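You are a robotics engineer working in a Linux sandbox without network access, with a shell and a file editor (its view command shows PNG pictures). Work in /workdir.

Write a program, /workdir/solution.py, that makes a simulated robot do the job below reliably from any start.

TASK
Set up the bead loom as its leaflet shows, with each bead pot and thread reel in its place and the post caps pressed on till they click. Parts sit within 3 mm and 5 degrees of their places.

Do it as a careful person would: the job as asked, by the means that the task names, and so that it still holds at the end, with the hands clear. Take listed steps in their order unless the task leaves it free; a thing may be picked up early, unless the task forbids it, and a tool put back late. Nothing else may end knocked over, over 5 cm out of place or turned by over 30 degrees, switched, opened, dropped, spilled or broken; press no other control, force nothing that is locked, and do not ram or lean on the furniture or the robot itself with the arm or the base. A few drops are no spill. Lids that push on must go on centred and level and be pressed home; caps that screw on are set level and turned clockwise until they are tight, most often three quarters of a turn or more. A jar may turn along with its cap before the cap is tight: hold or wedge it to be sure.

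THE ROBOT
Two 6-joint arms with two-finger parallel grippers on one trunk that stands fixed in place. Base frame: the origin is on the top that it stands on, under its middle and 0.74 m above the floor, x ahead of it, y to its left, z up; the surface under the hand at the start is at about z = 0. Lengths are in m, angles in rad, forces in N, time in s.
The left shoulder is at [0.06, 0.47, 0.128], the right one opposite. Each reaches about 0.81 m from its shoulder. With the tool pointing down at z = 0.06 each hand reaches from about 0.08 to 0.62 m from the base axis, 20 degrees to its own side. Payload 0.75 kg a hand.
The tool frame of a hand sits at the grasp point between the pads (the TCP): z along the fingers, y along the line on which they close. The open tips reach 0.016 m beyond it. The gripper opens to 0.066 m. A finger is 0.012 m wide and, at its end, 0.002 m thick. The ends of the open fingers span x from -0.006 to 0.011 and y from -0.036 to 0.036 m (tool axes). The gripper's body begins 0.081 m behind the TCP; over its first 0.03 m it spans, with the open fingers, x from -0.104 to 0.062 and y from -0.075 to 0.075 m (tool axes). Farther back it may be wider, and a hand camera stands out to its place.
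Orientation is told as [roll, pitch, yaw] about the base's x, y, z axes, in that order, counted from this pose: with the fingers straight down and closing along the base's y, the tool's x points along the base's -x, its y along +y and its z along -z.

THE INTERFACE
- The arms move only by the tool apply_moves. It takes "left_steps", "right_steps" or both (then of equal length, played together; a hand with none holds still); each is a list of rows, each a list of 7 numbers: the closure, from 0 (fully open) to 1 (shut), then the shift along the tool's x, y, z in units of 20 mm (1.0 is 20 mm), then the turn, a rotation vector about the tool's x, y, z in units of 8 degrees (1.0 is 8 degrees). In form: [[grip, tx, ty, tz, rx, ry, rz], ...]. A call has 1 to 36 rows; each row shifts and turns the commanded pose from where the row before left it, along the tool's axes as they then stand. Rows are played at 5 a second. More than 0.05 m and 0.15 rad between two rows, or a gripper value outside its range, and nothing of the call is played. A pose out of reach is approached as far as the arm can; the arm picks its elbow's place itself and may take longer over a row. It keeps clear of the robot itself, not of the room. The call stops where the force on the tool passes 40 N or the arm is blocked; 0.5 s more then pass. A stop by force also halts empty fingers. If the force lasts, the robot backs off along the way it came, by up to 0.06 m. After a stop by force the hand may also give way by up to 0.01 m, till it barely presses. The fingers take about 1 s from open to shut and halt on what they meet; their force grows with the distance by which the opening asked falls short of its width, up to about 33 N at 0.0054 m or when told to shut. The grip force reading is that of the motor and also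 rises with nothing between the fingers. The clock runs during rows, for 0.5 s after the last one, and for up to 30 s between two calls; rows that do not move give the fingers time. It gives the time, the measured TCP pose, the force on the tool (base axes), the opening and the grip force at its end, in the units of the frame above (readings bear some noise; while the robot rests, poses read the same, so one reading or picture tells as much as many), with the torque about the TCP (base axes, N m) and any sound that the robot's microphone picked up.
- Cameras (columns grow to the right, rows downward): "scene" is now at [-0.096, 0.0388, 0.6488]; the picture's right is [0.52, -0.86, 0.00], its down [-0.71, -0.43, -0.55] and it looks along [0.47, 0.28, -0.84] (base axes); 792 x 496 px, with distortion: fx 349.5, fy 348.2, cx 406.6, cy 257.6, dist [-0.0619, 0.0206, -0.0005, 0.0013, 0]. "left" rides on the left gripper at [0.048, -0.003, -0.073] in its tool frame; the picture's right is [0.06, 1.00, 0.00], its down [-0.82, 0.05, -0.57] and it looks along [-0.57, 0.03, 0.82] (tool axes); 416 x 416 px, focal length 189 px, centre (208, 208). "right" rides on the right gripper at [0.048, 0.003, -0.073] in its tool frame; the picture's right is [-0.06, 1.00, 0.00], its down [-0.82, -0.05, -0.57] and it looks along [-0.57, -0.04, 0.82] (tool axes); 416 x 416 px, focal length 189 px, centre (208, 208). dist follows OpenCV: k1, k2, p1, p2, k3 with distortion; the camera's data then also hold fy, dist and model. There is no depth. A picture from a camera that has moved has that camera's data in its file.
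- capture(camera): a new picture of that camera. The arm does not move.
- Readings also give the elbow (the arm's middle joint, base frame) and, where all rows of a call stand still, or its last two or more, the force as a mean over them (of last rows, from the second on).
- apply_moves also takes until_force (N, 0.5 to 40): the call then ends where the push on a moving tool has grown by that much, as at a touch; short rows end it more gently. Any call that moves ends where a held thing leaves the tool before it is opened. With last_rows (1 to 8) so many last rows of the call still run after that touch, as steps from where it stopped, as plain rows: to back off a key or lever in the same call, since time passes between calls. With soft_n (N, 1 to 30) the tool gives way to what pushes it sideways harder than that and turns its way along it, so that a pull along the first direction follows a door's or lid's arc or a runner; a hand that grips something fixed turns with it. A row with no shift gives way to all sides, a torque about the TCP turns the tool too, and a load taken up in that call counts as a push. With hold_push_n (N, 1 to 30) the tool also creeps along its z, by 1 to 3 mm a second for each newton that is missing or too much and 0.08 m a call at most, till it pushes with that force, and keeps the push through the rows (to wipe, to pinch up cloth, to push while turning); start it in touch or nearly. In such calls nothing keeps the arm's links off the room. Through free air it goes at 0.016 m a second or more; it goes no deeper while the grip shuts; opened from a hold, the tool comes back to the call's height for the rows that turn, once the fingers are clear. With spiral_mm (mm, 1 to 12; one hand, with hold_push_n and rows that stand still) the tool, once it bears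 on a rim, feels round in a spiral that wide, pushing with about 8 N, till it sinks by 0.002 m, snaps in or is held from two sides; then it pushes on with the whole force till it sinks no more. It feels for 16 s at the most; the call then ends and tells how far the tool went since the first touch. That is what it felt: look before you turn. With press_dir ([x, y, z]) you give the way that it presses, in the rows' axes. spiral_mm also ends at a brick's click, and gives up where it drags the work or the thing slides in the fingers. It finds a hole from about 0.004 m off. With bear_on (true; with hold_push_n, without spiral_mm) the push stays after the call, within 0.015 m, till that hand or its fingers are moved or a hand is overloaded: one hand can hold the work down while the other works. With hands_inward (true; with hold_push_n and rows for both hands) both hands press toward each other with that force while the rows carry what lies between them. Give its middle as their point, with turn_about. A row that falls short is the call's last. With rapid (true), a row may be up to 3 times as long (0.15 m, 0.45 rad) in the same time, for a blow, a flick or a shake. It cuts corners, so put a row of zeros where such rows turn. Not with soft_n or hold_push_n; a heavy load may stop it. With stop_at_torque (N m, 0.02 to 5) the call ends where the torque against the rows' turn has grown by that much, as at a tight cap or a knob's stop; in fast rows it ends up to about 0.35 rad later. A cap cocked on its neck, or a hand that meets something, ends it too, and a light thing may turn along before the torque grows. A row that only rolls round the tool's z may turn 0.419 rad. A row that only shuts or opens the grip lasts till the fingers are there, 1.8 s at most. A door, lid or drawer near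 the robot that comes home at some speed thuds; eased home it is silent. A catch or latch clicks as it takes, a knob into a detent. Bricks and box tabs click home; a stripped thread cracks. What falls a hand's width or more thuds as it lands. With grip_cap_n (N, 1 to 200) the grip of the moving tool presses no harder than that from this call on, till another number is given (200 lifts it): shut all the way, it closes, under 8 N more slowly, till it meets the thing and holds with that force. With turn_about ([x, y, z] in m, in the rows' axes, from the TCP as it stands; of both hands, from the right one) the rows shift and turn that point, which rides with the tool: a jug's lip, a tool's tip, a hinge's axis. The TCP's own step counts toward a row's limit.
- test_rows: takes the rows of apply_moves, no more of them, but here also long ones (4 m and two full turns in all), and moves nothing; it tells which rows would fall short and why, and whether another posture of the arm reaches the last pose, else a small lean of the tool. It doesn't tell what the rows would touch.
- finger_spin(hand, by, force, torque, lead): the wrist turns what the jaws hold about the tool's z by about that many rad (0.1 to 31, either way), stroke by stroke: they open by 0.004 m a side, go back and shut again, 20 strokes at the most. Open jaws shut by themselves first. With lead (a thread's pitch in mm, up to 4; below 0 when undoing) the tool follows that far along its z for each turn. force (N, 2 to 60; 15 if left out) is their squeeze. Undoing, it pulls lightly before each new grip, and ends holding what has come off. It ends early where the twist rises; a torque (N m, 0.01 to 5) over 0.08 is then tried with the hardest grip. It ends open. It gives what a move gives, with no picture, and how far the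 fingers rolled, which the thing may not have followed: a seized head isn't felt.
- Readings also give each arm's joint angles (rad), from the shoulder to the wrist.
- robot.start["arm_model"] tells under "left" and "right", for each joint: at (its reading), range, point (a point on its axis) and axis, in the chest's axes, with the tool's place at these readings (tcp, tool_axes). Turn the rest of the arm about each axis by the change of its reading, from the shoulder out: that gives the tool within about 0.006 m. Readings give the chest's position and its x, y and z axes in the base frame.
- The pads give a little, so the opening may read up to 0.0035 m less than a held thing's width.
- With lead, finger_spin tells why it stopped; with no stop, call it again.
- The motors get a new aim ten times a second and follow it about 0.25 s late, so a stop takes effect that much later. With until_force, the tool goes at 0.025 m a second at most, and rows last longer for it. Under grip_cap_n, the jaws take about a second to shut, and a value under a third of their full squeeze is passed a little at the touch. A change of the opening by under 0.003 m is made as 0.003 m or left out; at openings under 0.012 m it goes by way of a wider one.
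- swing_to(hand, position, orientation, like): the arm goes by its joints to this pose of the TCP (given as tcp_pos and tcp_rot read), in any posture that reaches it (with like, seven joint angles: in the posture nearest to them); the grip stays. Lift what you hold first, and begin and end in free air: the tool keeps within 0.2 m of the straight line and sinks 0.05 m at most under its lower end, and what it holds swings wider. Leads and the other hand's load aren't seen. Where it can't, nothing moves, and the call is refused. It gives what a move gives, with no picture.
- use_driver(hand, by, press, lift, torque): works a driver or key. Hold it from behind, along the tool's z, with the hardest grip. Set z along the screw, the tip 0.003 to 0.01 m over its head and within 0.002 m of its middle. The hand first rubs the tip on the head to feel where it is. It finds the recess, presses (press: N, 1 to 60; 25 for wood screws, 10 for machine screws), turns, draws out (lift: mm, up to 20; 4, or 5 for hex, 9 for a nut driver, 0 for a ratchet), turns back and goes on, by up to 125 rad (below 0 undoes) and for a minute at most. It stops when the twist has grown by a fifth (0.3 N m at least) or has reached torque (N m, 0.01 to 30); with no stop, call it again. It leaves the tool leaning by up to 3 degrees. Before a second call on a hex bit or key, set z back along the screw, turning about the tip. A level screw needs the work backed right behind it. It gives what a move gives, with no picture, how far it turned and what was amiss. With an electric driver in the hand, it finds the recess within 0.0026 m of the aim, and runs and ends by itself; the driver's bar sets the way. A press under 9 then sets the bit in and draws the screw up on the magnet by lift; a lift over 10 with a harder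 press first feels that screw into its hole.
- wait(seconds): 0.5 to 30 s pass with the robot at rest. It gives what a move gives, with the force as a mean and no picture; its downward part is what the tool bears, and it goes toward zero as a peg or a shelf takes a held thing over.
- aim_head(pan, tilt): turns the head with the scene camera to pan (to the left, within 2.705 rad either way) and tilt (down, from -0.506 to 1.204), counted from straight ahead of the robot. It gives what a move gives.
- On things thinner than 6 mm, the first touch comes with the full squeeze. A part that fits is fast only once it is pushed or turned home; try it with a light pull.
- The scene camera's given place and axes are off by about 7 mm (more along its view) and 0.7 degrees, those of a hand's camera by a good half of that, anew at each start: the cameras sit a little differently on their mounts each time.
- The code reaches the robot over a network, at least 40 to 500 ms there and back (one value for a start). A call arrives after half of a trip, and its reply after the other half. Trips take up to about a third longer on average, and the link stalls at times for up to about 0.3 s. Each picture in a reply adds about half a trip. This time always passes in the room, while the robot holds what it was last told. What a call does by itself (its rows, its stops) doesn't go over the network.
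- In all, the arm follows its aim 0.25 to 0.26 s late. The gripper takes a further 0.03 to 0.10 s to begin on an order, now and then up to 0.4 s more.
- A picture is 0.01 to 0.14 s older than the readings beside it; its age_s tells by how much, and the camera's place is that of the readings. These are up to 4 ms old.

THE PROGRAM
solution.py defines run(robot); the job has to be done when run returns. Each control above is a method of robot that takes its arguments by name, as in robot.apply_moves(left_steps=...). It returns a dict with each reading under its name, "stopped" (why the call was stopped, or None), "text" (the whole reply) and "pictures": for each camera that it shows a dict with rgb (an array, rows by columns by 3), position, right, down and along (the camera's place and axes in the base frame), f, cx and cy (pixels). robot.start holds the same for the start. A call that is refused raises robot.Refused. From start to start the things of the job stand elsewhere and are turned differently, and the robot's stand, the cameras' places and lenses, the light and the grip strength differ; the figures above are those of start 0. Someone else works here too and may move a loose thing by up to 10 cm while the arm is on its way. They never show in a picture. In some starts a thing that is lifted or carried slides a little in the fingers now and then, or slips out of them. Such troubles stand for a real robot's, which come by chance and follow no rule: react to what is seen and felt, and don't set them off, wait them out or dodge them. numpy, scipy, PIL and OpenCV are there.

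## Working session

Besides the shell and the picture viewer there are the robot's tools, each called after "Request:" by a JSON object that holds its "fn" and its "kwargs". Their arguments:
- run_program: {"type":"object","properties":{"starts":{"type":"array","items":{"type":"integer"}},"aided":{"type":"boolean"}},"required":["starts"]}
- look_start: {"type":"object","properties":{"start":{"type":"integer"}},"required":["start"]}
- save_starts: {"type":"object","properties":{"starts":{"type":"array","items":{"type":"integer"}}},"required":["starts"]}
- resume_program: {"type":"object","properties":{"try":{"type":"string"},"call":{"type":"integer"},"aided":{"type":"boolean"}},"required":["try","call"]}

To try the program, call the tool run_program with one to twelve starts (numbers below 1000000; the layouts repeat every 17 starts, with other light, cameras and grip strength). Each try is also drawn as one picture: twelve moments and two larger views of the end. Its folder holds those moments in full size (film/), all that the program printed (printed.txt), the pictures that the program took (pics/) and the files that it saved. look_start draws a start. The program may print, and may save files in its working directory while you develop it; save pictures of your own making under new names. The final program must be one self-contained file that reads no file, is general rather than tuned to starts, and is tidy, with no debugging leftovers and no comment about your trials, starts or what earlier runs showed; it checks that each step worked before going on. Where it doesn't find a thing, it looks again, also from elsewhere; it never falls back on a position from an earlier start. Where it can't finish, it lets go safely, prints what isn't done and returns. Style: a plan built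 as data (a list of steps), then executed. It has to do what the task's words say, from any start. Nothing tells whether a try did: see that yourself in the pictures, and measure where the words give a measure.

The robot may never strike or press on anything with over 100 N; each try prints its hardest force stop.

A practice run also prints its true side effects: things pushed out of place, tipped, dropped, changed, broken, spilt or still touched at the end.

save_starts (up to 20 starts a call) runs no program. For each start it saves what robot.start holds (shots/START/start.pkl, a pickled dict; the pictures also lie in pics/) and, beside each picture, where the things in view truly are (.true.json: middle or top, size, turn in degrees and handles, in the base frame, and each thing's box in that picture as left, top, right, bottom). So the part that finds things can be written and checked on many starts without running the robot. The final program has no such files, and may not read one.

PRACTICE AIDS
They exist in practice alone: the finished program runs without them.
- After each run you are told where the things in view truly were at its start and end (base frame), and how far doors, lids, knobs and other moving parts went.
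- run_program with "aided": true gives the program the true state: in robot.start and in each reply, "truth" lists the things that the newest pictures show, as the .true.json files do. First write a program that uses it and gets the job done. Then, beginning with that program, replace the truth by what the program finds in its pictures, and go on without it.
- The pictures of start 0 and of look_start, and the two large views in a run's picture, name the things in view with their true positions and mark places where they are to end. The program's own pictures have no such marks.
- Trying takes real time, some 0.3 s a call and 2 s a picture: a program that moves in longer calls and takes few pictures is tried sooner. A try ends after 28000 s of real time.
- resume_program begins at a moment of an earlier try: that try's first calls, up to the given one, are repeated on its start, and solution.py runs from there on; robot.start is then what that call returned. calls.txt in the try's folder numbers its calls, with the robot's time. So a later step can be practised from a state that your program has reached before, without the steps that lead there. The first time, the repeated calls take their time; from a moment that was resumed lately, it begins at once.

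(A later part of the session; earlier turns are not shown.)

```bash
cd /workdir && cat src/d_finder.py src/e_arm.py
```

```text
# ---------------------------------------------------------------- finding things

WORK_AREA = np.array([[-0.08, -0.45], [0.68, 0.68]])


@dataclass(eq=False)
class Sighting(Body):
    colour: float = 0.0
    support: float = 0.0

    @property
    def merit(self):
        return self.support * np.sqrt(self.colour)


def spun(pose, angle):
    return nudged(pose, np.r_[0, 0, 0, 0, 0, angle])


class Finder:
    """Finds things that lie on a level surface in one view: colours propose places, edges confirm them."""

    def __init__(self, view, known=()):
        self.view, self.known = view, list(known)
        self.tones = np.log(cv2.GaussianBlur(view.rgb.astype(np.float32), (0, 0), 0.7) + DARK_FLOOR) @ TO_TONES.T
        self.tones -= self._table_tones()
        self._maps = {}

    def _table_tones(self):
        """The table's own tone at each pixel, which follows shadows and patches of sun."""
        view, small = self.view, self.tones[2::4, 2::4]
        rows, columns = np.mgrid[2:view.size[1]:4, 2:view.size[0]:4]
        pixels = np.stack([columns, rows], -1).reshape(-1, 2)
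        spots = view.on_level(pixels, 0)[:, :2]
        bare = view.shows(pixels, 0) & ((spots > WORK_AREA[0]) & (spots < WORK_AREA[1])).all(1)
        bare &= cast_rays(view, view.rays(pixels), self.known)[3] < 0
        bare = bare.reshape(rows.shape) & (small[..., 1] + small[..., 2] > 0.05)
        local = np.median(small[bare] if bare.sum() > 50 else small.reshape(-1, 3), 0) + np.zeros_like(small)
        for spread, blur in (((0.5, 0.06, 0.08), 10), ((0.3, 0.04, 0.05), 5), ((0.2, 0.03, 0.04), 3)):
            weight = (bare * np.exp(-0.5 * (((small - local) / spread) ** 2).sum(2)))[..., None].astype(np.float32)
            total = cv2.GaussianBlur(weight, (0, 0), blur)[..., None] + 0.01
            local = (cv2.GaussianBlur(small * weight, (0, 0), blur) + 0.01 * local) / total
        return cv2.resize(local, tuple(view.size.tolist()))

    def paint_map(self, paint):
        """How much each pixel looks like a paint, from 0 to 1; what is out of sight counts as 0.3."""
        if paint not in self._maps:
            like = 0
            for *tone, red, yellow in (PAINTS[paint], *GLARE.get(paint, ())):
                off = (self.tones - np.float32(tone)) / np.float32([0.33, red, yellow])
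                off[..., 0] = np.maximum(-off[..., 0], 2 * off[..., 0]) if paint == "table" else np.maximum(-0.65 * off[..., 0], off[..., 0])
                like = np.maximum(like, np.exp(-0.5 * np.maximum((off * off).sum(2) - 1.5, 0)))
            if paint not in ("table", "pine"):
                like *= like / (like + self.paint_map("table") + 1e-6)
            like[self.view.hidden > 0] = 0.3
            self._maps[paint] = like
        return self._maps[paint]

    def likeness(self, paint, pixels):
        """The paint's map at a table of pixels."""
        return np.vstack([cv2.remap(self.paint_map(paint), rows, None, cv2.INTER_NEAREST, borderValue=0.3)
                          for rows in np.array_split(pixels.astype(np.float32), 1 + len(pixels) // 30000)])

    def colour_match(self, body, places):
        """How well the colours on and around the body would suit it with its middle at each of the places nearby."""
        view, eye, half = self.view, self.view.pose[:3, 3], body.kind.half
        step = max(half.min() / 2.6, length(half) / 16)
        ticks = np.arange(-length(half) - 2 * step, length(half) + 2.5 * step, step)
        sheet = body.at + np.stack(np.meshgrid(ticks, ticks), -1).reshape(-1, 2) @ np.linalg.svd((body.at - eye)[None])[2][1:]
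        _, _, paints, owner = cast_rays(view, unit(sheet - eye), [body])
        hit = (owner == 0).reshape(len(ticks), -1).astype(np.uint8)
        around = (cv2.dilate(hit, np.ones((5, 5))) > cv2.dilate(hit, cv2.getStructuringElement(cv2.MORPH_CROSS, (3, 3)))).ravel()
        offsets, middles = np.float32(view.project(sheet) - view.project(body.at)), np.float32(view.project(places))
        scale = np.float32((body.at - eye) @ view.pose[:3, 2] / ((places - eye) @ view.pose[:3, 2]))

        def mean(paint, marks):
            marks = offsets[marks][::1 + marks.sum() // 40]
            return self.likeness(PAINT_NAMES[paint], middles[:, None] + scale[:, None, None] * marks).mean(1)
        shown, counts = np.unique(paints[owner == 0], return_counts=True)
        if not len(shown) or not around.any():
            return np.zeros(len(places))
        inside = counts ** 0.7 @ [mean(paint, (paints == paint) & (owner == 0)) for paint in shown] / (counts ** 0.7).sum()
        return inside * (1 - 0.7 * mean(shown[counts.argmax()], around))

    def confirm(self, kind, pose, shift, swing, others=()):
        """The best fit of the kind's outline within about `shift` and `swing` of the pose."""
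        view, body = self.view, Sighting(kind, pose)
        camera, others = view.pose, [*self.known, *others]
        pixel, radius = length(pose[:3, 3] - camera[:3, 3]) / view.focal[0], length(kind.half)

        def model(values):
            return camera, [nudged(pose, np.r_[values[:2], 0, 0, 0, values[2]])]
        values, step = np.zeros(3), max(1.5 * pixel, shift / 6)
        for reach, angle in ((shift, swing), (step, step / radius))[:1 + (step > 2.5 * pixel)]:
            step = max(1.5 * pixel, reach / 6)
            trials = lattice(values, v0=(reach, step), v1=(reach, step), v2=(min(angle, swing), step / radius))
            values = trials[search(view, [body], others, model, trials, round(max(step / pixel / 1.5, 1))).argmax()]
        fit = refine(view, [body], others, model, values, [0.02, 0.02, 0.3 if swing else 1e-4], (3, 2, 1.5), values)
        if fit.seen[0] > 15:
            body.support, body.colour = fit.support[0], self.colour_match(body, body.at[None])[0]
        return body

    def settle(self, sighting):
        """Fits a sighting again with its height free too, which takes up the error in the camera's height."""
        camera, pose = self.view.pose, sighting.pose
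        fit = locate(self.view, [sighting], self.known, lambda values: (camera, [nudged(pose, np.r_[values[:3], 0, 0, values[3]])]),
                     [0.003, 0.003, 0.004, 1e-4 if sighting.kind.round and lean_of(pose) < 0.1 else 0.06], 0.3)
        sighting.support = fit.support[0] * (fit.seen[0] > 25)
        return sighting

    def _places(self, kind, rest, level, step, near, within):
        """Places on a grid, in view, where the picture has one of the kind's main colours."""
        view, height = self.view, kind.standing(0, 0, 0, rest)[2, 3]
        spots = np.mgrid[WORK_AREA[0, 0]:WORK_AREA[1, 0]:step, WORK_AREA[0, 1]:WORK_AREA[1, 1]:step].reshape(2, -1).T
        places = np.c_[spots, np.full(len(spots), level + height)]
        keep = view.shows(view.project(places)) & ((places - view.pose[:3, 3]) @ view.pose[:3, 2] > 0.03)
        places = places[keep if near is None else keep & (np.linalg.norm(spots - near[:2], axis=1) < within)]
        if not len(places):
            return places
        pixels = view.project(places[:, None] + np.vstack([np.eye(3), -np.eye(3)]) * [2 * step, 2 * step, 0.7 * height])
        return places[np.max([self.likeness(solid.paint, pixels).max(1) for solid in kind.solids[:2]], 0) > 0.35]

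    def find(self, kind, most, rest=np.eye(3), near=None, within=0.0, level=0.0, yaws=None):
        """Sightings of the kind from up to `most` proposals, the best first."""
        half, stands = np.abs(rest[:2]) @ kind.half, abs(rest[2, 2]) > 0.9
        period = 0 if kind.round and stands else kind.period if stands else 2 * np.pi
        swing = 0.7 * half.min() / length(half) if period else 0
        turns = np.arange(0, period, np.pi / 2 if half.max() < 1.3 * half.min() else np.pi) if period and not yaws else [0]
        yaws = yaws or (np.linspace(0, period, int(np.ceil(period / swing)), endpoint=False) if period else [0.0])
        places = self._places(kind, rest, level, min(0.4 * half.min(), 0.012), near, within)
        rays = unit(places - self.view.pose[:3, 3])
        tiles = np.floor(rays[:, :2] / 0.2) @ [100, 1]
        scores = np.zeros((len(places), len(yaws)))
        for tile, (number, yaw) in itertools.product(np.unique(tiles), enumerate(yaws)):
            mine = places[tiles == tile]
            scores[tiles == tile, number] = self.colour_match(Body(kind, kind.standing(*mine[:, :2].mean(0), yaw, rest, level)), mine)
        found = []
        while len(found) < most and len(places) and scores.max() > 0.28:
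            best, number = np.unravel_index(scores.argmax(), scores.shape)
            pose = kind.standing(*places[best, :2], yaws[number], rest, level)
            found.append(max((self.confirm(kind, spun(pose, angle), 0.8 * half.min(), 0.7 * swing) for angle in turns),
                             key=lambda sighting: sighting.merit))
            scores[np.linalg.norm(places - places[best], axis=1) < 1.2 * half.min()] = 0
            if found[-1].merit > 0.6:
                scores[(np.abs(carry(inverse(found[-1].pose), places)) < kind.half + half.min()).all(1)] = 0
                scores[cast_rays(self.view, rays, found[-1:])[3] == 0] = 0
        return sorted(found, key=lambda sighting: -sighting.merit)

    def find_loom(self):
        """The loom's base, wherever it lies: its look from above proposes poses."""
        cell, (low, high) = 0.0025, WORK_AREA
        grid = np.moveaxis(np.mgrid[low[0] - 0.1:high[0]:cell, low[1]:high[1] + 0.1:cell], 0, -1)
        pixels = self.view.project(np.dstack([grid, np.full(grid.shape[:2], 2 * LOOM.half[2])])).astype(np.float32)
        grey = np.log(self.view.rgb.astype(np.float32) + DARK_FLOOR) @ TO_TONES[0]

        def detail(image):
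            return np.clip(cv2.GaussianBlur(image, (0, 0), 1) - cv2.GaussianBlur(image, (0, 0), 4), -0.2, 0.2)
        above = detail(cv2.remap(grey, pixels, None, cv2.INTER_LINEAR, borderMode=cv2.BORDER_REPLICATE))
        proposals = []
        for yaw in np.radians(np.arange(0, 360, 3)):
            look = np.zeros((161, 161), np.float32)
            for prism in (prism for solid in LOOM.solids for prism in (solid, *solid.hollows)):
                corners = np.int32(16 * (80 + carry(upright(0, 0, 0, yaw), prism.corners)[:, 1::-1] / cell))
                cv2.fillConvexPoly(look, cv2.convexHull(corners), PAINTS[prism.paint or "pine"][0], shift=4)
            _, score, _, (column, row) = cv2.minMaxLoc(cv2.matchTemplate(above, detail(look), cv2.TM_CCORR))
            proposals.append((score, LOOM.standing(*grid[row + 80, column + 80], yaw)))
        proposals.sort(key=lambda proposal: -proposal[0])
        return max((self.confirm(LOOM, spun(pose, angle), 0.008, 0.04) for _, pose in proposals[:3] for angle in (0, np.pi)),
                   key=lambda sighting: sighting.support)


# ---------------------------------------------------------------- the robot

SIDES = ("left", "right")
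TOOL_DOWN = np.diag([-1.0, 1.0, -1.0])
WIDEST = 0.066
NEAREST_WALL = 0.58     # the y that the room's left wall is taken to have until it has been seen
BIAS_STEP = np.array([0.003, 0.003, 0.004, 0.01, 0.01, 0.01])
ROW_SHIFT, ROW_TURN, ROWS_A_CALL = 0.02, np.radians(8), 36


class Setback(Exception):
    """Something did not go as planned; the step may be tried again."""


def about_y(angle):
    return turn([0, angle, 0])


def about_z(angle):
    return turn([0, 0, angle])


class Chain:
    """An arm's kinematics. Its angles: waist, upper arm (from upright), elbow's bend, forearm roll, wrist pitch, tool roll."""
    WAIST_INWARD, WAIST_OUTWARD = 1.3, 0.6

    def __init__(self, start, side):
        model = start["arm_model"][side]
        points = np.array([*model["point"], model["tcp"]])[[1, 3, 5, 7]]
        self.shoulder = points[0] + start["chest position"]
        self.upper, self.fore, self.hand = np.linalg.norm(np.diff(points, axis=0), axis=1)
        waist = sorted(np.sign(self.shoulder[1]) * np.array([-self.WAIST_INWARD, self.WAIST_OUTWARD]))
        self.limits = np.array([waist, (-1.2, 1.33), (0.42, 2.75), (-1.4, 1.4), (0.25, 2.1), (-2.93, 2.93)])

    def angles(self, pose):
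        x, y, z = pose[:3, 3] - self.hand * pose[:3, 2] - self.shoulder
        cosine = (x * x + y * y + z * z - self.upper ** 2 - self.fore ** 2) / (2 * self.upper * self.fore)
        waist, bend = math.atan2(y, x), math.acos(max(-1.0, min(1.0, cosine)))
        upper = math.atan2(math.hypot(x, y), z) - math.atan2(self.fore * math.sin(bend), self.upper + self.fore * math.cos(bend))
        wrist = (about_z(waist) @ about_y(upper + bend)).T @ pose[:3, :3]
        return np.array([waist, upper, bend, math.atan2(wrist[1, 2], wrist[0, 2]),
                         math.acos(max(-1.0, min(1.0, wrist[2, 2]))), math.atan2(wrist[2, 1], -wrist[2, 0])])

    def joints(self, angles):
        """The places of the shoulder, the elbow and the wrist, and the tool's pose."""
        waist, upper, bend, roll, pitch, spin = angles
        forearm = about_z(waist) @ about_y(upper + bend)
        elbow = self.shoulder + self.upper * (about_z(waist) @ about_y(upper))[:, 2]
        wrist = elbow + self.fore * forearm[:, 2]
        tool = forearm @ about_z(roll) @ about_y(pitch) @ about_z(spin)
        return self.shoulder, elbow, wrist, frame(tool, wrist + self.hand * tool[:, 2])

    def pose(self, angles):
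        return self.joints(angles)[3]

    def leftmost(self, angles):
        """The greatest y that the wrist or the upper arm comes to; the latter runs 0.2 rad behind the line to the elbow."""
        waist, upper, bend = angles[:3]
        corner = self.upper * math.sin(upper - 0.2) * math.sin(waist) + 0.068 * math.cos(waist) + 0.015 * abs(math.sin(waist))
        wrist = (self.upper * math.sin(upper) + self.fore * math.sin(upper + bend)) * math.sin(waist) + 0.05
        return self.shoulder[1] + max(corner, wrist)


class Calibration:
    """A Kalman filter over what the readings leave unknown: joint offsets, flex, camera mounts and the loom's pose."""
    ARM = {"offsets": [0.025] * 5 + [0.05], "mount": [0.004] * 3 + [0.005] * 3, "flex": [0.0007] * 3 + [0.003] * 3}

    def __init__(self):
        spreads = {(side, name): spread for side in SIDES for name, spread in self.ARM.items()}
        spreads.update(scene=[0.005, 0.005, 0.01, 0.009, 0.009, 0.009], loom=[0.02, 0.02, 0.05])
        ends = np.cumsum([len(spread) for spread in spreads.values()])
        self.slots = {name: slice(end - len(spread), end) for (name, spread), end in zip(spreads.items(), ends)}
        self.first = np.concatenate(list(spreads.values())) ** 2
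        self.state, self.spread = np.zeros(len(self.first)), np.diag(self.first)

    def __getitem__(self, name):
        return self.state[self.slots[name]]

    def loom_pose(self):
        return LOOM.standing(*self["loom"])

    def fade(self, name, kept):
        """Keeps only a share of what is known of some unknowns."""
        slot = self.slots[name]
        self.spread[slot] *= kept
        self.spread[:, slot] *= kept
        self.spread[slot, slot] += np.diag(self.first[slot]) * (1 - kept ** 2)
        if name != "loom":
            self.state[slot] *= kept

    def loosen(self, name, spreads):
        """Allows for a change in some unknowns."""
        self.spread[self.slots[name], self.slots[name]] += np.diag(np.square(spreads))

    def learn(self, view, bodies, others, predict, least_support):
        """Fits a view and takes it in. `predict` gives the camera's pose and that of the first body, which carries the rest."""
        state, (camera, pose) = self.state, predict()
        slopes = []
        for step in np.eye(len(state)) * 1e-5:
            self.state = state + step
            slopes.append(np.r_[difference(predict()[0], camera), difference(predict()[1], pose)] / 1e-5)
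        self.state, slope = state, np.array(slopes).T
        prior = slope @ self.spread @ slope.T + np.eye(12) * 1e-10
        riders = [inverse(bodies[0].pose) @ body.pose for body in bodies]

        def model(values):
            return nudged(camera, values[:6]), [nudged(pose, values[6:]) @ rider for rider in riders]
        fit = locate(view, bodies, others, model, prior, trust=0.15)
        good = fit.support[0] > least_support and fit.seen[0] > 60
        if good:
            gain = self.spread @ slope.T @ np.linalg.inv(prior)
            self.state = state + gain @ fit.values
            self.spread = self.spread - gain @ (prior - fit.spread) @ gain.T
            self.spread = (self.spread + self.spread.T) / 2
        else:
            place_all(view, bodies, model, np.zeros(12))
        return good


class Arm:
    """Moves one arm and looks through its camera, in true poses as far as the calibration knows them."""

    def __init__(self, robot, side, calibration):
        self.robot, self.side, self.calibration = robot, side, calibration
        self.chain, self.reply = Chain(robot.start, side), robot.start
        self.aim, self.wish, self.aim_known = self.reading, self.reading, False     # as commanded, and as meant to be read
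        self.heading, self.closure = np.zeros(6), 0.0
        self.told_mount = inverse(self.reading) @ View(robot.start["pictures"][side]).told_pose
        self.bias, self.sounds, self.wall = np.zeros(6), [], NEAREST_WALL

    @property
    def reading(self):
        rotation = Rotation.from_euler("xyz", self.reply[self.side + "_tcp_rot"]).as_matrix()
        return frame(rotation @ TOOL_DOWN, self.reply[self.side + "_tcp_pos"])

    @property
    def width(self):
        return self.reply[self.side + "_width"]

    @property
    def force(self):
        return self.reply[self.side + "_contact_force"]

    @property
    def pose(self):
        return self.true_of(self.reading)

    @property
    def target(self):
        return self.true_of(self.wish)

    @property
    def mount(self):
        return nudged(self.told_mount, self.calibration[self.side, "mount"])

    def true_of(self, reading):
        pose = self.chain.pose(self.chain.angles(reading) + self.calibration[self.side, "offsets"])
        return nudged(pose, self.calibration[self.side, "flex"])

    def reading_for(self, pose):
        angles = self.chain.angles(nudged(pose, -self.calibration[self.side, "flex"]))
        return self.chain.pose(angles - self.calibration[self.side, "offsets"])

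    def margin(self, pose):
        """How far the joints stay from their limits at the pose; below zero where it is out of reach."""
        angles, limits = self.chain.angles(pose), self.chain.limits
        read = angles - self.calibration[self.side, "offsets"]
        return min((read - limits[:, 0]).min(), (limits[:, 1] - read).min(), 6 * (self.wall - self.chain.leftmost(angles)))

    def _take(self, reply):
        self.reply = reply
        self.sounds += [str(reply["heard"])] if reply.get("heard") else []
        short = any("out of reach" in name for name in reply)
        if short or reply["stopped"]:
            self._lose_aim()
        return "out of reach" if short else reply["stopped"]

    def _lose_aim(self):
        self.aim, self.wish, self.aim_known = self.reading, self.reading, False

    def _play(self, aims, may_stop=False, **options):
        rows = []
        for aim in aims:
            start, step = self.aim, difference(aim, self.aim)
            count = int(np.ceil(max(length(step[:3]) / 0.048, length(step[3:]) / 0.145, 1e-6)))
            for number in range(count):
                after = nudged(start, step * (number + 1) / count)
                row, self.aim = inverse(self.aim) @ after, after
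                rows.append([float(value) for value in (self.closure, *row[:3, 3] / ROW_SHIFT, *turn_vector(row[:3, :3]) / ROW_TURN)])
            self.calibration.fade((self.side, "flex"), np.exp(-length(step[:3]) / 0.4 - length(step[3:]) / 2.8))
        for first in range(0, len(rows), ROWS_A_CALL):
            trouble = self._take(self.robot.apply_moves(**{self.side + "_steps": rows[first:first + ROWS_A_CALL]}, **options))
            if trouble and not may_stop:
                raise Setback(f"the {self.side} arm stopped: {trouble}")
            if trouble:
                return

    def _aim_for(self, wish):
        """The command that makes up for the shoulder's and the elbow's sag, which is greater when they lift."""
        angles = self.chain.angles(wish)
        self.heading, self.wish = np.clip(self.heading + (angles - self.chain.angles(self.wish)) / 0.003, -1, 1), wish
        lever, lifting = np.sin(angles[1]), (1 - self.heading) / 2
        return self.chain.pose(angles - [0, 0.002 + 0.007 * lever + (0.025 + 0.009 * lever) * lifting[1], 0.016 * lifting[2] - 0.003, 0, 0, 0])

    def follow(self, *legs, **options):
        """Goes straight from pose to pose; a leg is a pose and the length of its rows."""
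        aims = []
        for pose, pace in legs:
            start, step = self.wish, difference(self.reading_for(pose), self.wish)
            count = int(np.ceil(max(length(step[:3]) / pace, length(step[3:]) / 0.14, 1e-6)))
            aims += [self._aim_for(nudged(start, step * (number + 1) / count)) for number in range(count)]
        self._play(aims, **options)

    def creep(self, *stages):
        """Goes slowly through the poses; after each, it aims off by as much as the joints have lagged."""
        for pose in stages:
            self.follow((nudged(pose, self.bias), 0.0035))
            log("  creep", mm(difference(self.pose, pose)), "bias", mm(self.bias))  #D
            self.bias = self.bias + 0.8 * np.clip(difference(pose, self.pose), -BIAS_STEP, BIAS_STEP)

    def press(self, newtons, way, rows=6, **options):
        """Pushes along `way` with a held force."""
        self._play([self.aim] * rows, may_stop=True, hold_push_n=newtons,
                   press_dir=[float(value) for value in self.pose[:3, :3].T @ way], **options)
        self._lose_aim()

    def touch(self, way, newtons):
        """Goes along `way` till the push has grown by so much, and gives way again."""
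        self._play([shifted(self.aim, way * share) for share in np.linspace(0, 1, 1 + int(np.ceil(length(way) / 0.002)))[1:]],
                   may_stop=True, until_force=newtons)
        self._lose_aim()

    def anchor(self):
        """In free air, gives the arm an absolute command where the last one isn't known."""
        self.bias = np.zeros(6)
        if not self.aim_known:
            self._lose_aim()
            angles = Rotation.from_matrix(self.aim[:3, :3] @ TOOL_DOWN).as_euler("xyz")
            try:
                self.aim_known = True
                self._take(self.robot.swing_to(hand=self.side, position=self.aim[:3, 3].tolist(), orientation=angles.tolist(),
                                               like=list(self.reply[self.side + "_joint angles"])))
            except self.robot.Refused:
                self.aim_known = False

    def set_opening(self, opening):
        """The opening that the next rows ask for."""
        self.closure = float(np.clip(1 - opening / WIDEST, 0, 1))

    def grip(self, opening):
        self.set_opening(opening)
        self._play([self.aim] * 2)

    def look(self, picture=None):
        """A view from the hand, with the fingers masked, and a function that tells the tool's pose in it."""
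        view = View(picture or self.robot.capture(camera=self.side)["pictures"][self.side])
        reading = view.told_pose @ inverse(self.told_mount)
        view.pose = self.mount
        for side, finger in zip(BOTH, fingers(self.width)):
            root = (np.array([[29, 5.5, -48], [29, 65, -48], [29, 5.5, -64], [-26, 7, -54], [-26, 7, -72]]) * MM
                    + [0, self.width / 2, 0]) * [1, side, 1]
            mask = np.zeros_like(view.hidden)
            for corners in (np.vstack([finger.corners, root[3:]]), root):
                cv2.fillConvexPoly(mask, cv2.convexHull(np.int32(view.project(corners))), 1)
            view.hidden |= np.maximum.accumulate(mask[:, ::side], 1)[:, ::side]
        view.hidden = cv2.dilate(view.hidden, np.ones((5, 5), np.uint8))
        view.pose = self.true_of(reading) @ self.mount
        return view, lambda: self.true_of(reading)

    def learn_mount(self, picture):
        """Finds where the camera sits on the hand from the fingers' outline."""
        view, place = View(picture), upright(0, 0, 1)
        view.hidden[235:] = 1
        hand = Body(Kind("fingers", (0, 0, 0), fingers(self.width)), place)
        return self.calibration.learn(view, [hand], [], lambda: (place @ self.mount, place), 0.4)
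```

```bash
cd /workdir && cat src/f_room.py src/g_bench.py
```

```text
# ---------------------------------------------------------------- what stands in the way

CARRY_HEIGHT = 0.125


@functools.lru_cache(maxsize=None)
def hand_points(opening_mm):
    """Points on the gripper in the tool frame, and the extra room that each should be given."""
    points = []
    for side, finger in zip(BOTH, fingers(opening_mm * MM)):
        corners = finger.corners.reshape(2, 4, 3)
        rim = np.concatenate([corners, (corners + np.roll(corners, 1, 1)) / 2], 1)
        points += [rim[0] * share + rim[1] * (1 - share) for share in np.linspace(0, 1, 8)]
        points.append(np.array([(x, side * (opening_mm / 2 + y), -55) for x in (-25, 0, 29) for y in (6, 22, 40)]) * MM)
    count = sum(map(len, points))
    points.append(np.array([(x, y, -81) for x in np.linspace(-104, 62, 11) for y in np.linspace(-75, 75, 11)]) * MM)
    points.append(np.array([(x, y, z) for x, z in ((35, -70), (66, -64), (75, -85)) for y in (-22, 0, 22)]) * MM)
    points.append(np.array([(x, y, z) for x in (-104, -20, 62) for y in (-75, 0, 75) for z in (-115, -150)]) * MM)
    points = np.vstack(points)
    return points, np.where(np.arange(len(points)) < count, 0, 0.005)


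@dataclass
class Block:
    """An obstacle: a box, or an upright cylinder where it is round."""
    pose: np.ndarray
    half: tuple
    round: bool = False

    @staticmethod
    def around(body):
        if body.kind is LEAFLET:
            slope = np.arctan2(*LEAFLET.half[[0, 2]])
            return [Block(body.pose @ frame(about_y(slope)) @ upright(0.02, 0), (0.02, LEAFLET.half[1], length(LEAFLET.half[[0, 2]])))]
        if body.kind is LOOM or body.kind.name == "roller":
            return [Block(body.pose @ frame(None, solid.middle), np.ptp(solid.corners, axis=0) / 2, bool(solid.hollows))
                    for solid in body.solids]
        return [Block(body.pose, body.kind.half, body.kind.round)]


class Obstacles:
    def __init__(self, blocks):
        self.poses = np.array([block.pose for block in blocks])
        self.halves = np.array([block.half for block in blocks])
        self.round = np.array([block.round for block in blocks])

    def gaps(self, points, extra=0.0):
        """For each obstacle nearby, its distance from the nearest of the points; below zero where they are inside."""
        middle = points.mean(0)
        near = (np.linalg.norm(self.poses[:, :3, 3] - middle, axis=1) - np.linalg.norm(self.halves, axis=1)
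                < np.linalg.norm(points - middle, axis=1).max() + 0.05)
        local = (points - self.poses[near, None, :3, 3]) @ self.poses[near, :3, :3]
        beyond, circular = np.abs(local) - self.halves[near, None], self.round[near]
        beyond[circular, :, 0] = np.linalg.norm(local[circular, :, :2], axis=2) - self.halves[near][circular, :1]
        beyond[circular, :, 1] = -1
        distance = np.linalg.norm(np.maximum(beyond, 0), axis=2) + np.minimum(beyond.max(2), 0)
        return np.r_[(distance - extra).min(1), 0.05]

    def widest_opening(self, tool, width):
        """How far the fingers can open round a part and stay as clear of other things as of the part."""
        def room(opening):
            points, extra = hand_points(round(opening / MM))
            return min(self.gaps(carry(tool, points[extra == 0])).min(), (opening - width) / 2)
        return max(np.arange(WIDEST, width + 0.007, -0.003), key=room)

    def crowding(self, tool, opening, floor=0.0):
        """A cost that grows as the hand comes close to things, and steeply where it would touch them."""
        points, extra = hand_points(round(min(opening, WIDEST) / MM))
        points = carry(tool, points)
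        if (points[:, 2] - 1.5 * extra).min() < floor + 0.0015:
            return np.inf
        gaps = self.gaps(points, extra)
        return float(2 * (np.maximum(1 - gaps / 0.014, 0) ** 2).sum() + 10 * (gaps < 0.001).sum())


def fixed_blocks(arms):
    """The walls, the head's pole and the arms' stands."""
    back, side = WORK_AREA[1, 0], arms[0].wall
    blocks = [Block(upright(back + 0.1, 0, 0.3), (0.1, 1, 0.3)), Block(upright(0.3, side + 0.1, 0.3), (1, 0.1, 0.3)),
              Block(upright(0, 0, 0.01), (0.05, 0.05, 0.01), True), Block(frame(about_y(-0.2)), (0.027, 0.027, 0.5), True)]
    for arm in arms:
        x, y, _ = arm.chain.shoulder
        blocks += [Block(upright(x, y, 0.043), (0.117, 0.117, 0.043), True), Block(upright(x, y, 0.09), (0.075, 0.075, 0.09), True)]
    return blocks


def find_wall(finder):
    """The y at which the table's colour ends to the left, or None where the view doesn't show it."""
    view, lines = finder.view, np.arange(0.5, 0.8, 0.004)
    pixels = view.project(np.array([[(x, y, 0) for x in np.arange(0.18, 0.66, 0.01)] for y in lines]))
    warmth = cv2.remap(finder.tones[..., 1] + finder.tones[..., 2], np.float32(pixels), None, cv2.INTER_LINEAR)
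    shown = view.shows(pixels)
    both = shown[4:] & shown[:-4]
    drops = [np.median(row[marks]) if marks.sum() > 8 else 0 for row, marks in zip(warmth[:-4] - warmth[4:], both)]
    return np.average(lines[2:-2], weights=np.greater(drops, 0.6 * max(drops))) if max(drops) > 0.08 else None


def mask_robot(view, arms):
    """Hides the robot's own links in a view from the head."""
    eye = view.pose[:3, 3]
    links = [((0, 0, 0), (0, 0, 0), 0.052), ((0, 0, 0), (-0.09, 0, 0.45), 0.028)]
    for arm in arms:
        shoulder, elbow, wrist, tool = arm.chain.joints(arm.chain.angles(arm.reading))
        foot, palm = shoulder * [1, 1, 0], tool[:3, 3] - 0.1 * tool[:3, 2]
        links += [(foot, foot, 0.105), (foot, shoulder, 0.07), (shoulder, elbow, 0.045), (elbow, wrist, 0.05),
                  (wrist, palm, 0.05), (palm, palm, 0.11), (palm, tool[:3, 3], 0.05)]
    for start, end, radius in links:
        for middle in np.linspace(start, end, 12):
            if (middle - eye) @ view.pose[:3, 2] > radius + 0.05:
                rim = np.c_[disc(2 * radius, sides=16), np.zeros(16)]
                rim = np.vstack([rim, rim[:, [0, 2, 1]], rim[:, [2, 0, 1]]]) if middle[2] > 0 else rim
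                cv2.fillConvexPoly(view.hidden, cv2.convexHull(np.int32(view.project(middle + rim))), 1)


def unknown_blocks(finder, known, wall):
    """Columns for whatever a view shows on the table besides the known things."""
    view, (low, high) = finder.view, WORK_AREA
    explained = view.hidden.copy()
    for solid, body in ((solid, body) for body in known for solid in body.solids):
        cv2.fillConvexPoly(explained, cv2.convexHull(np.int32(view.project(carry(body.pose, solid.corners)))), 1)
    strange = (finder.paint_map("table") < 0.25) & (cv2.dilate(explained, np.ones((11, 11), np.uint8)) == 0)
    strange = cv2.dilate(cv2.morphologyEx(np.uint8(strange), cv2.MORPH_OPEN, np.ones((2, 2), np.uint8)), np.ones((3, 3), np.uint8))
    spots, levels = np.mgrid[0:high[0] - 0.05:0.005, low[1]:wall - 0.04:0.005].reshape(2, -1).T, np.arange(0, 0.11, 0.005)
    columns = view.project(np.c_[spots, np.zeros(len(spots))][:, None] + np.outer(levels, UP)).astype(np.float32)
    heights = np.concatenate([np.cumprod(cv2.remap(strange, rows, None, cv2.INTER_NEAREST), 1).sum(1) * 0.005
                              for rows in np.array_split(columns, 4)])
    tallest = {}
    for spot, height in zip(spots[heights > 0.012], heights[heights > 0.012]):
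        key = tuple(np.round(spot / 0.015))
        tallest[key] = max(tallest.get(key, 0), height)
    return [Block(upright(x * 0.015, y * 0.015, height / 2), (0.006, 0.006, height / 2)) for (x, y), height in tallest.items()]


# ---------------------------------------------------------------- choosing grips

GRIP_POINT = np.array([0.0025, 0, 0.009])       # where the fingers bear on what they hold, in the tool frame
FINGERTIP = np.array([0.0028, 0, 0.0157])
# For each shape: the height of the gripped spot over the part's middle, and the part's axes that the fingers may close along.
GRIPS = {"pot": (0.007, "y"), "reel": (0.002, "y"), "comb": (0.007, "x"), "post": (0.005, "yx"), "roller": (-0.0008, "x"),
         "cap": (0.0025, "yx")}
CLOSING = {"y": np.eye(3), "x": about_z(np.pi / 2), "z": turn([np.pi / 2, 0, 0])}
LEANS = np.radians([0, 12, -12, 24, -24, 36, -36])


@dataclass
class Grip:
    kind: Kind
    axis: str
    lean: float         # about the closing axis

    @property
    def width(self):
        return self.kind.size["xyz".index(self.axis)] * MM

    def tool(self, roll=0.0):
        """The tool's pose in the part's frame."""
        rotation = CLOSING[self.axis] @ turn([roll, 0, 0]) @ about_y(self.lean) @ TOOL_DOWN
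        return frame(rotation, GRIPS[self.kind.shape][0] * UP - rotation @ GRIP_POINT)


@dataclass
class Hold:
    """One way to have a part in the hand at some pose."""
    cost: float
    arm: Arm = None
    grip: Grip = None
    part: np.ndarray = None         # the part's pose, turned into the one of its like poses that the grip refers to
    roll: float = 0.0

    @property
    def tool(self):
        return self.part @ self.grip.tool(self.roll)


def like_poses(kind, pose):
    """The poses in which the part fills the same space the same way up."""
    if kind.shape == "roller":
        level = upright(*pose[:3, 3], np.arctan2(-pose[0, 1], pose[1, 1]))
        return [level @ frame(about_z(yaw) @ about_y(roll)) for yaw in (0, np.pi) for roll in np.linspace(-0.6, 0.6, 7)]
    return [pose @ frame(about_z(yaw)) for yaw in np.arange(0, 2 * np.pi - 0.01, np.pi / 10 if kind.round else kind.period)]


def lift_of(kind, pose):
    """The way up from a part's pose to where it is carried."""
    return max(CARRY_HEIGHT - pose[2, 3] + np.abs(pose[2, :3]) @ kind.half, 0.04) * UP


def backed(tool, height=CARRY_HEIGHT + 0.016):
    """The tool's pose drawn back along the fingers till it is at the height."""
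    return shifted(tool, tool[:3, 2] * max(height - tool[2, 3], 0) / tool[2, 2])


def best_hold(arm, grip, poses, obstacles, rolls=(0.0,), failed=()):
    """The cheapest way for the arm to have the grip on a part at one of the poses; it shuns tool poses that have failed."""
    holds = []
    for roll in rolls:
        local = grip.tool(roll)
        for pose in poses:
            tool = pose @ local
            margin = arm.margin(tool)
            if margin > 0 and tool[2, 2] < -0.4 and (grip.kind.shape == "roller" or abs(tool[2, 1]) < abs(roll) + 0.17):
                margin = min(margin, arm.margin(shifted(tool, lift_of(grip.kind, pose))), arm.margin(backed(tool)))
                cost = (1.2 * max(1 - margin / 0.25, 0) ** 2 + 0.08 * abs(arm.chain.angles(tool)[5])
                        + 2 * np.arccos(min(-tool[2, 2], 1)) ** 2 + (2 + 10 * abs(roll)) * (roll != 0)
                        + sum(2.0 for other in failed if length(difference(tool, other) * [15, 15, 15, 1, 1, 1]) < 0.4))
                if margin > 0:
                    holds.append(Hold(cost, arm, grip, pose, roll))
    best = Hold(np.inf)
    for hold in sorted(holds, key=lambda hold: hold.cost):
        if hold.cost < best.cost:
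            floor = min(hold.part[2, 3] - np.abs(hold.part[2, :3]) @ grip.kind.half, 0)
            hold.cost += obstacles.crowding(hold.tool, grip.width + 0.013, floor)
            best = min(best, hold, key=lambda hold: hold.cost)
    return best


# ---------------------------------------------------------------- the table as a whole

HEAD_VIEWS = [(0.25, 1.1), (-0.3, 1.15), (0.7, 1.1)]       # pan and tilt


@dataclass(eq=False)
class Step:
    """Puts a part in its place: its middle, in mm from the middle of the board's top. It goes in by `depth` mm."""
    part: str
    place: tuple
    depth: float
    clicks: bool = False

    @property
    def kind(self):
        return KINDS[self.part]

    def __str__(self):
        return f"{self.part} at {self.place[0]}, {self.place[1]} mm"


def overlap(body, other, gap=0.0):
    """Whether two things' footprints come closer than the gap."""
    outlines = [cv2.convexHull(np.float32(np.vstack([carry(thing.pose, solid.corners) for solid in thing.solids])[:, :2] / MM))[:, 0]
                for thing in (body, other)]
    if length(body.at[:2] - other.at[:2]) > length(body.kind.half) + length(other.kind.half) + gap:
        return False
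    sides = np.vstack([np.roll(outline, 1, 0) - outline for outline in outlines])
    mine, theirs = (outline @ unit(sides[:, ::-1] * [1, -1]).T for outline in outlines)
    return np.maximum(mine.min(0) - theirs.max(0), theirs.min(0) - mine.max(0)).max() * MM < gap


class Bench:
    """What is known of the loom, the parts on it, the loose parts and the other things on the table."""

    def __init__(self, robot, plan):
        self.robot, self.plan, self.calibration = robot, plan, Calibration()
        self.arms = [Arm(robot, side, self.calibration) for side in SIDES]
        self.done, self.loose, self.leaflets, self.clutter, self.doubted = [], [], [], [], []
        self.head, self.loom_found = None, False

    def goal(self, step):
        return self.calibration.loom_pose() @ frame(None, (step.place + BOARD_TOP * UP) * MM)

    def assembly(self):
        return [Body(LOOM, self.calibration.loom_pose())] + [Body(step.kind, self.goal(step)) for step in self.done]

    def things(self, without=None):
        loom = self.assembly() if self.loom_found else []
        return loom + self.leaflets + [part for part in self.loose if part is not without]

    def obstacles(self, without=None):
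        return Obstacles(fixed_blocks(self.arms) + self.clutter + [block for thing in self.things(without) for block in Block.around(thing)])

    def is_free(self, body, without=None, gap=-0.004):
        return not any(overlap(body, thing, gap) for thing in self.things(without))

    def learn_loom(self, view, camera, others=()):
        """Fits the loom and the parts on it to a view; `camera` tells the view's pose under the calibration."""
        calibration, spread = self.calibration, self.calibration.spread.copy()
        for slack in (0, 0.003, 0.008):
            calibration.loosen("loom", [slack, slack, 5 * slack])
            if calibration.learn(view, self.assembly(), [*self.loose, *others], lambda: (camera(), calibration.loom_pose()), 0.5):
                view.pose = camera()
                return True
        calibration.spread = spread
        return False

    # ------------------------------------------------------------ from the head

    def head_view(self, aim):
        if aim != self.head:
            self.robot.aim_head(pan=aim[0], tilt=aim[1])
            self.head = aim
        view = View(self.robot.capture(camera="scene")["pictures"]["scene"])

        def camera():
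            return view.told_pose @ nudged(np.eye(4), self.calibration["scene"])
        view.pose = camera()
        mask_robot(view, self.arms)
        self.loom_found = self.loom_found and self.learn_loom(view, camera)
        if not self.loom_found:
            loom = Finder(view).find_loom()
            if loom.support > 0.4:
                self.calibration.fade("loom", 0)
                self.calibration["loom"][:] = *loom.at[:2], yaw_of(loom.pose)
                self.loom_found = self.learn_loom(view, camera)
        return view

    def trust_in(self, sighting):
        doubts = sum(doubt.kind is sighting.kind and length(doubt.at - sighting.at) < 0.015 for doubt in self.doubted)
        return sighting.merit * 0.8 ** doubts

    def survey(self, in_hand=None):
        """Finds the loom, the leaflets and the loose parts afresh, turning the head while any are missing."""
        wanted, self.loose, finders = [step.kind for step in self.plan if step not in self.done], [], []
        if in_hand:
            wanted.remove(in_hand)
        for aim in HEAD_VIEWS:
            view = self.head_view(aim)
            if not self.loom_found:
                continue
            finders.append(Finder(view, self.assembly()))
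            if not self.done and len(finders) == 1:
                self.arms[0].wall = self.arms[1].wall = find_wall(finders[0]) or self.arms[0].wall
                log("wall %.3f" % self.arms[0].wall)  #D
            for leaflet in [] if self.leaflets else finders[-1].find(LEAFLET, 5, yaws=[-0.15, 0, 0.15]):
                if leaflet.support > 0.2 and self.is_free(leaflet):
                    self.leaflets.append(leaflet)
            sightings = [sighting for kind in dict.fromkeys(wanted) for sighting in finders[-1].find(kind, 2 * wanted.count(kind) + 3)]
            for sighting in sorted(sightings, key=self.trust_in, reverse=True):
                if self.trust_in(sighting) > 0.4 and sighting.kind in wanted and self.is_free(sighting):
                    wanted.remove(sighting.kind)
                    self.loose.append(sighting)
            self.clutter = unknown_blocks(finders[0], self.things(), self.arms[0].wall)
            log_survey(self, view, wanted)  #D
            if not wanted:
                break
        if not self.loom_found:
            raise Setback("the loom is not in sight")

    # ------------------------------------------------------------ from a hand

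    def spot(self, arm, part, shift):
        """Looks from the hand for a loose part that should be within about `shift` of where it was last seen."""
        view, tool = arm.look()
        if Outline(view, self.assembly()[:1], self.things()[1:]).strength.sum() > 120 and not self.learn_loom(view, lambda: tool() @ arm.mount):
            log_view("loom", view, self.assembly(), self.loose, "not seen while spotting")  #D
            raise Setback("the loom is not where it was")
        kind, finder = part.kind, Finder(view, [thing for thing in self.things(part) if thing.kind is not LEAFLET])
        swing = 0 if kind.round else min(1.5 * shift / length(kind.half), 0.8)
        guesses = [spun(part.pose, angle) for angle in ((0, np.pi / 2) if kind.shape in ("post", "cap") else (0,))]
        found = [finder.settle(finder.confirm(kind, pose, shift, swing)) for pose in guesses]
        if max(sighting.merit for sighting in found) < 0.5:
            found += [finder.settle(other) for other in finder.find(kind, 4, near=part.at, within=0.13) if self.is_free(other, part)]
        best = max(found, key=lambda sighting: sighting.merit)
        log_view("spot", view, [best], finder.known, "merit %.2f support %.2f moved %s" % (best.merit, best.support, mm(difference(best.pose, part.pose))))  #D
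        if best.merit < 0.33 or best.support < 0.5:
            self.doubted.append(part)
            raise Setback(f"the {kind.name} is not where it was")
        part.pose = best.pose

    def fit_load(self, view, tool, load):
        """Finds how the load sits in the fingers, which it may have slid in. Tells whether it was seen."""
        camera, pivot, pose, others = view.pose, frame(None, GRIP_POINT), load.pose, self.things()

        def fit_from(start, spread):
            def in_hand(values):
                return pivot @ nudged(np.eye(4), start + values) @ inverse(pivot) @ pose
            fit = locate(view, [Body(load.kind, tool)], others, lambda values: (camera, [tool @ in_hand(values)]), spread, 0.15)
            slide = length((start + fit.values) * [100, 0, 100, 0, 8, 0])
            return fit.support[0] - 0.06 * np.sqrt(slide), in_hand(fit.values)
        fits = [fit_from(np.zeros(6), [0.001, 0.0004, 0.0012, 0.006, 0.012, 0.006])]
        for drop, twist in itertools.product((-0.004, 0.001, 0.006), (-0.12, 0, 0.12)) if fits[0][0] < 0.8 else ():
            fits.append(fit_from(np.array([0, 0, drop, 0, twist, 0]), [0.002, 0.0004, 0.002, 0.01, 0.04, 0.01]))
        score, best = max(fits, key=lambda fit: fit[0])
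        log("held first %.2f best %.2f change %s" % (fits[0][0], score, mm(difference(best, pose))))  #D
        if score > 0.3:
            load.pose = best
        return score > 0.3

    def misfit(self, view, step, raised=0.0):
        """How far a view shows a placed part to be off its place, or None; it may stand `raised` by up to so much."""
        camera, goal, others = view.pose, self.goal(step), self.things()
        part = others.pop(1 + self.done.index(step))

        def fit_from(start):
            fit = locate(view, [part], others, lambda values: (camera, [nudged(goal, start + values)]), [0.002] * 3 + [0.04] * 3, 0.15)
            return fit.support[0] * (fit.seen[0] > 30), start + fit.values
        support, off = max((fit_from(np.r_[0, 0, height, 0, 0, 0]) for height in np.arange(0, raised + 0.001, 0.004)), key=lambda fit: fit[0])
        log_view("check", view, [Body(step.kind, nudged(goal, off))], others, "support %.2f off %s" % (support, mm(off)))  #D
        return off if support > 0.4 else None
```

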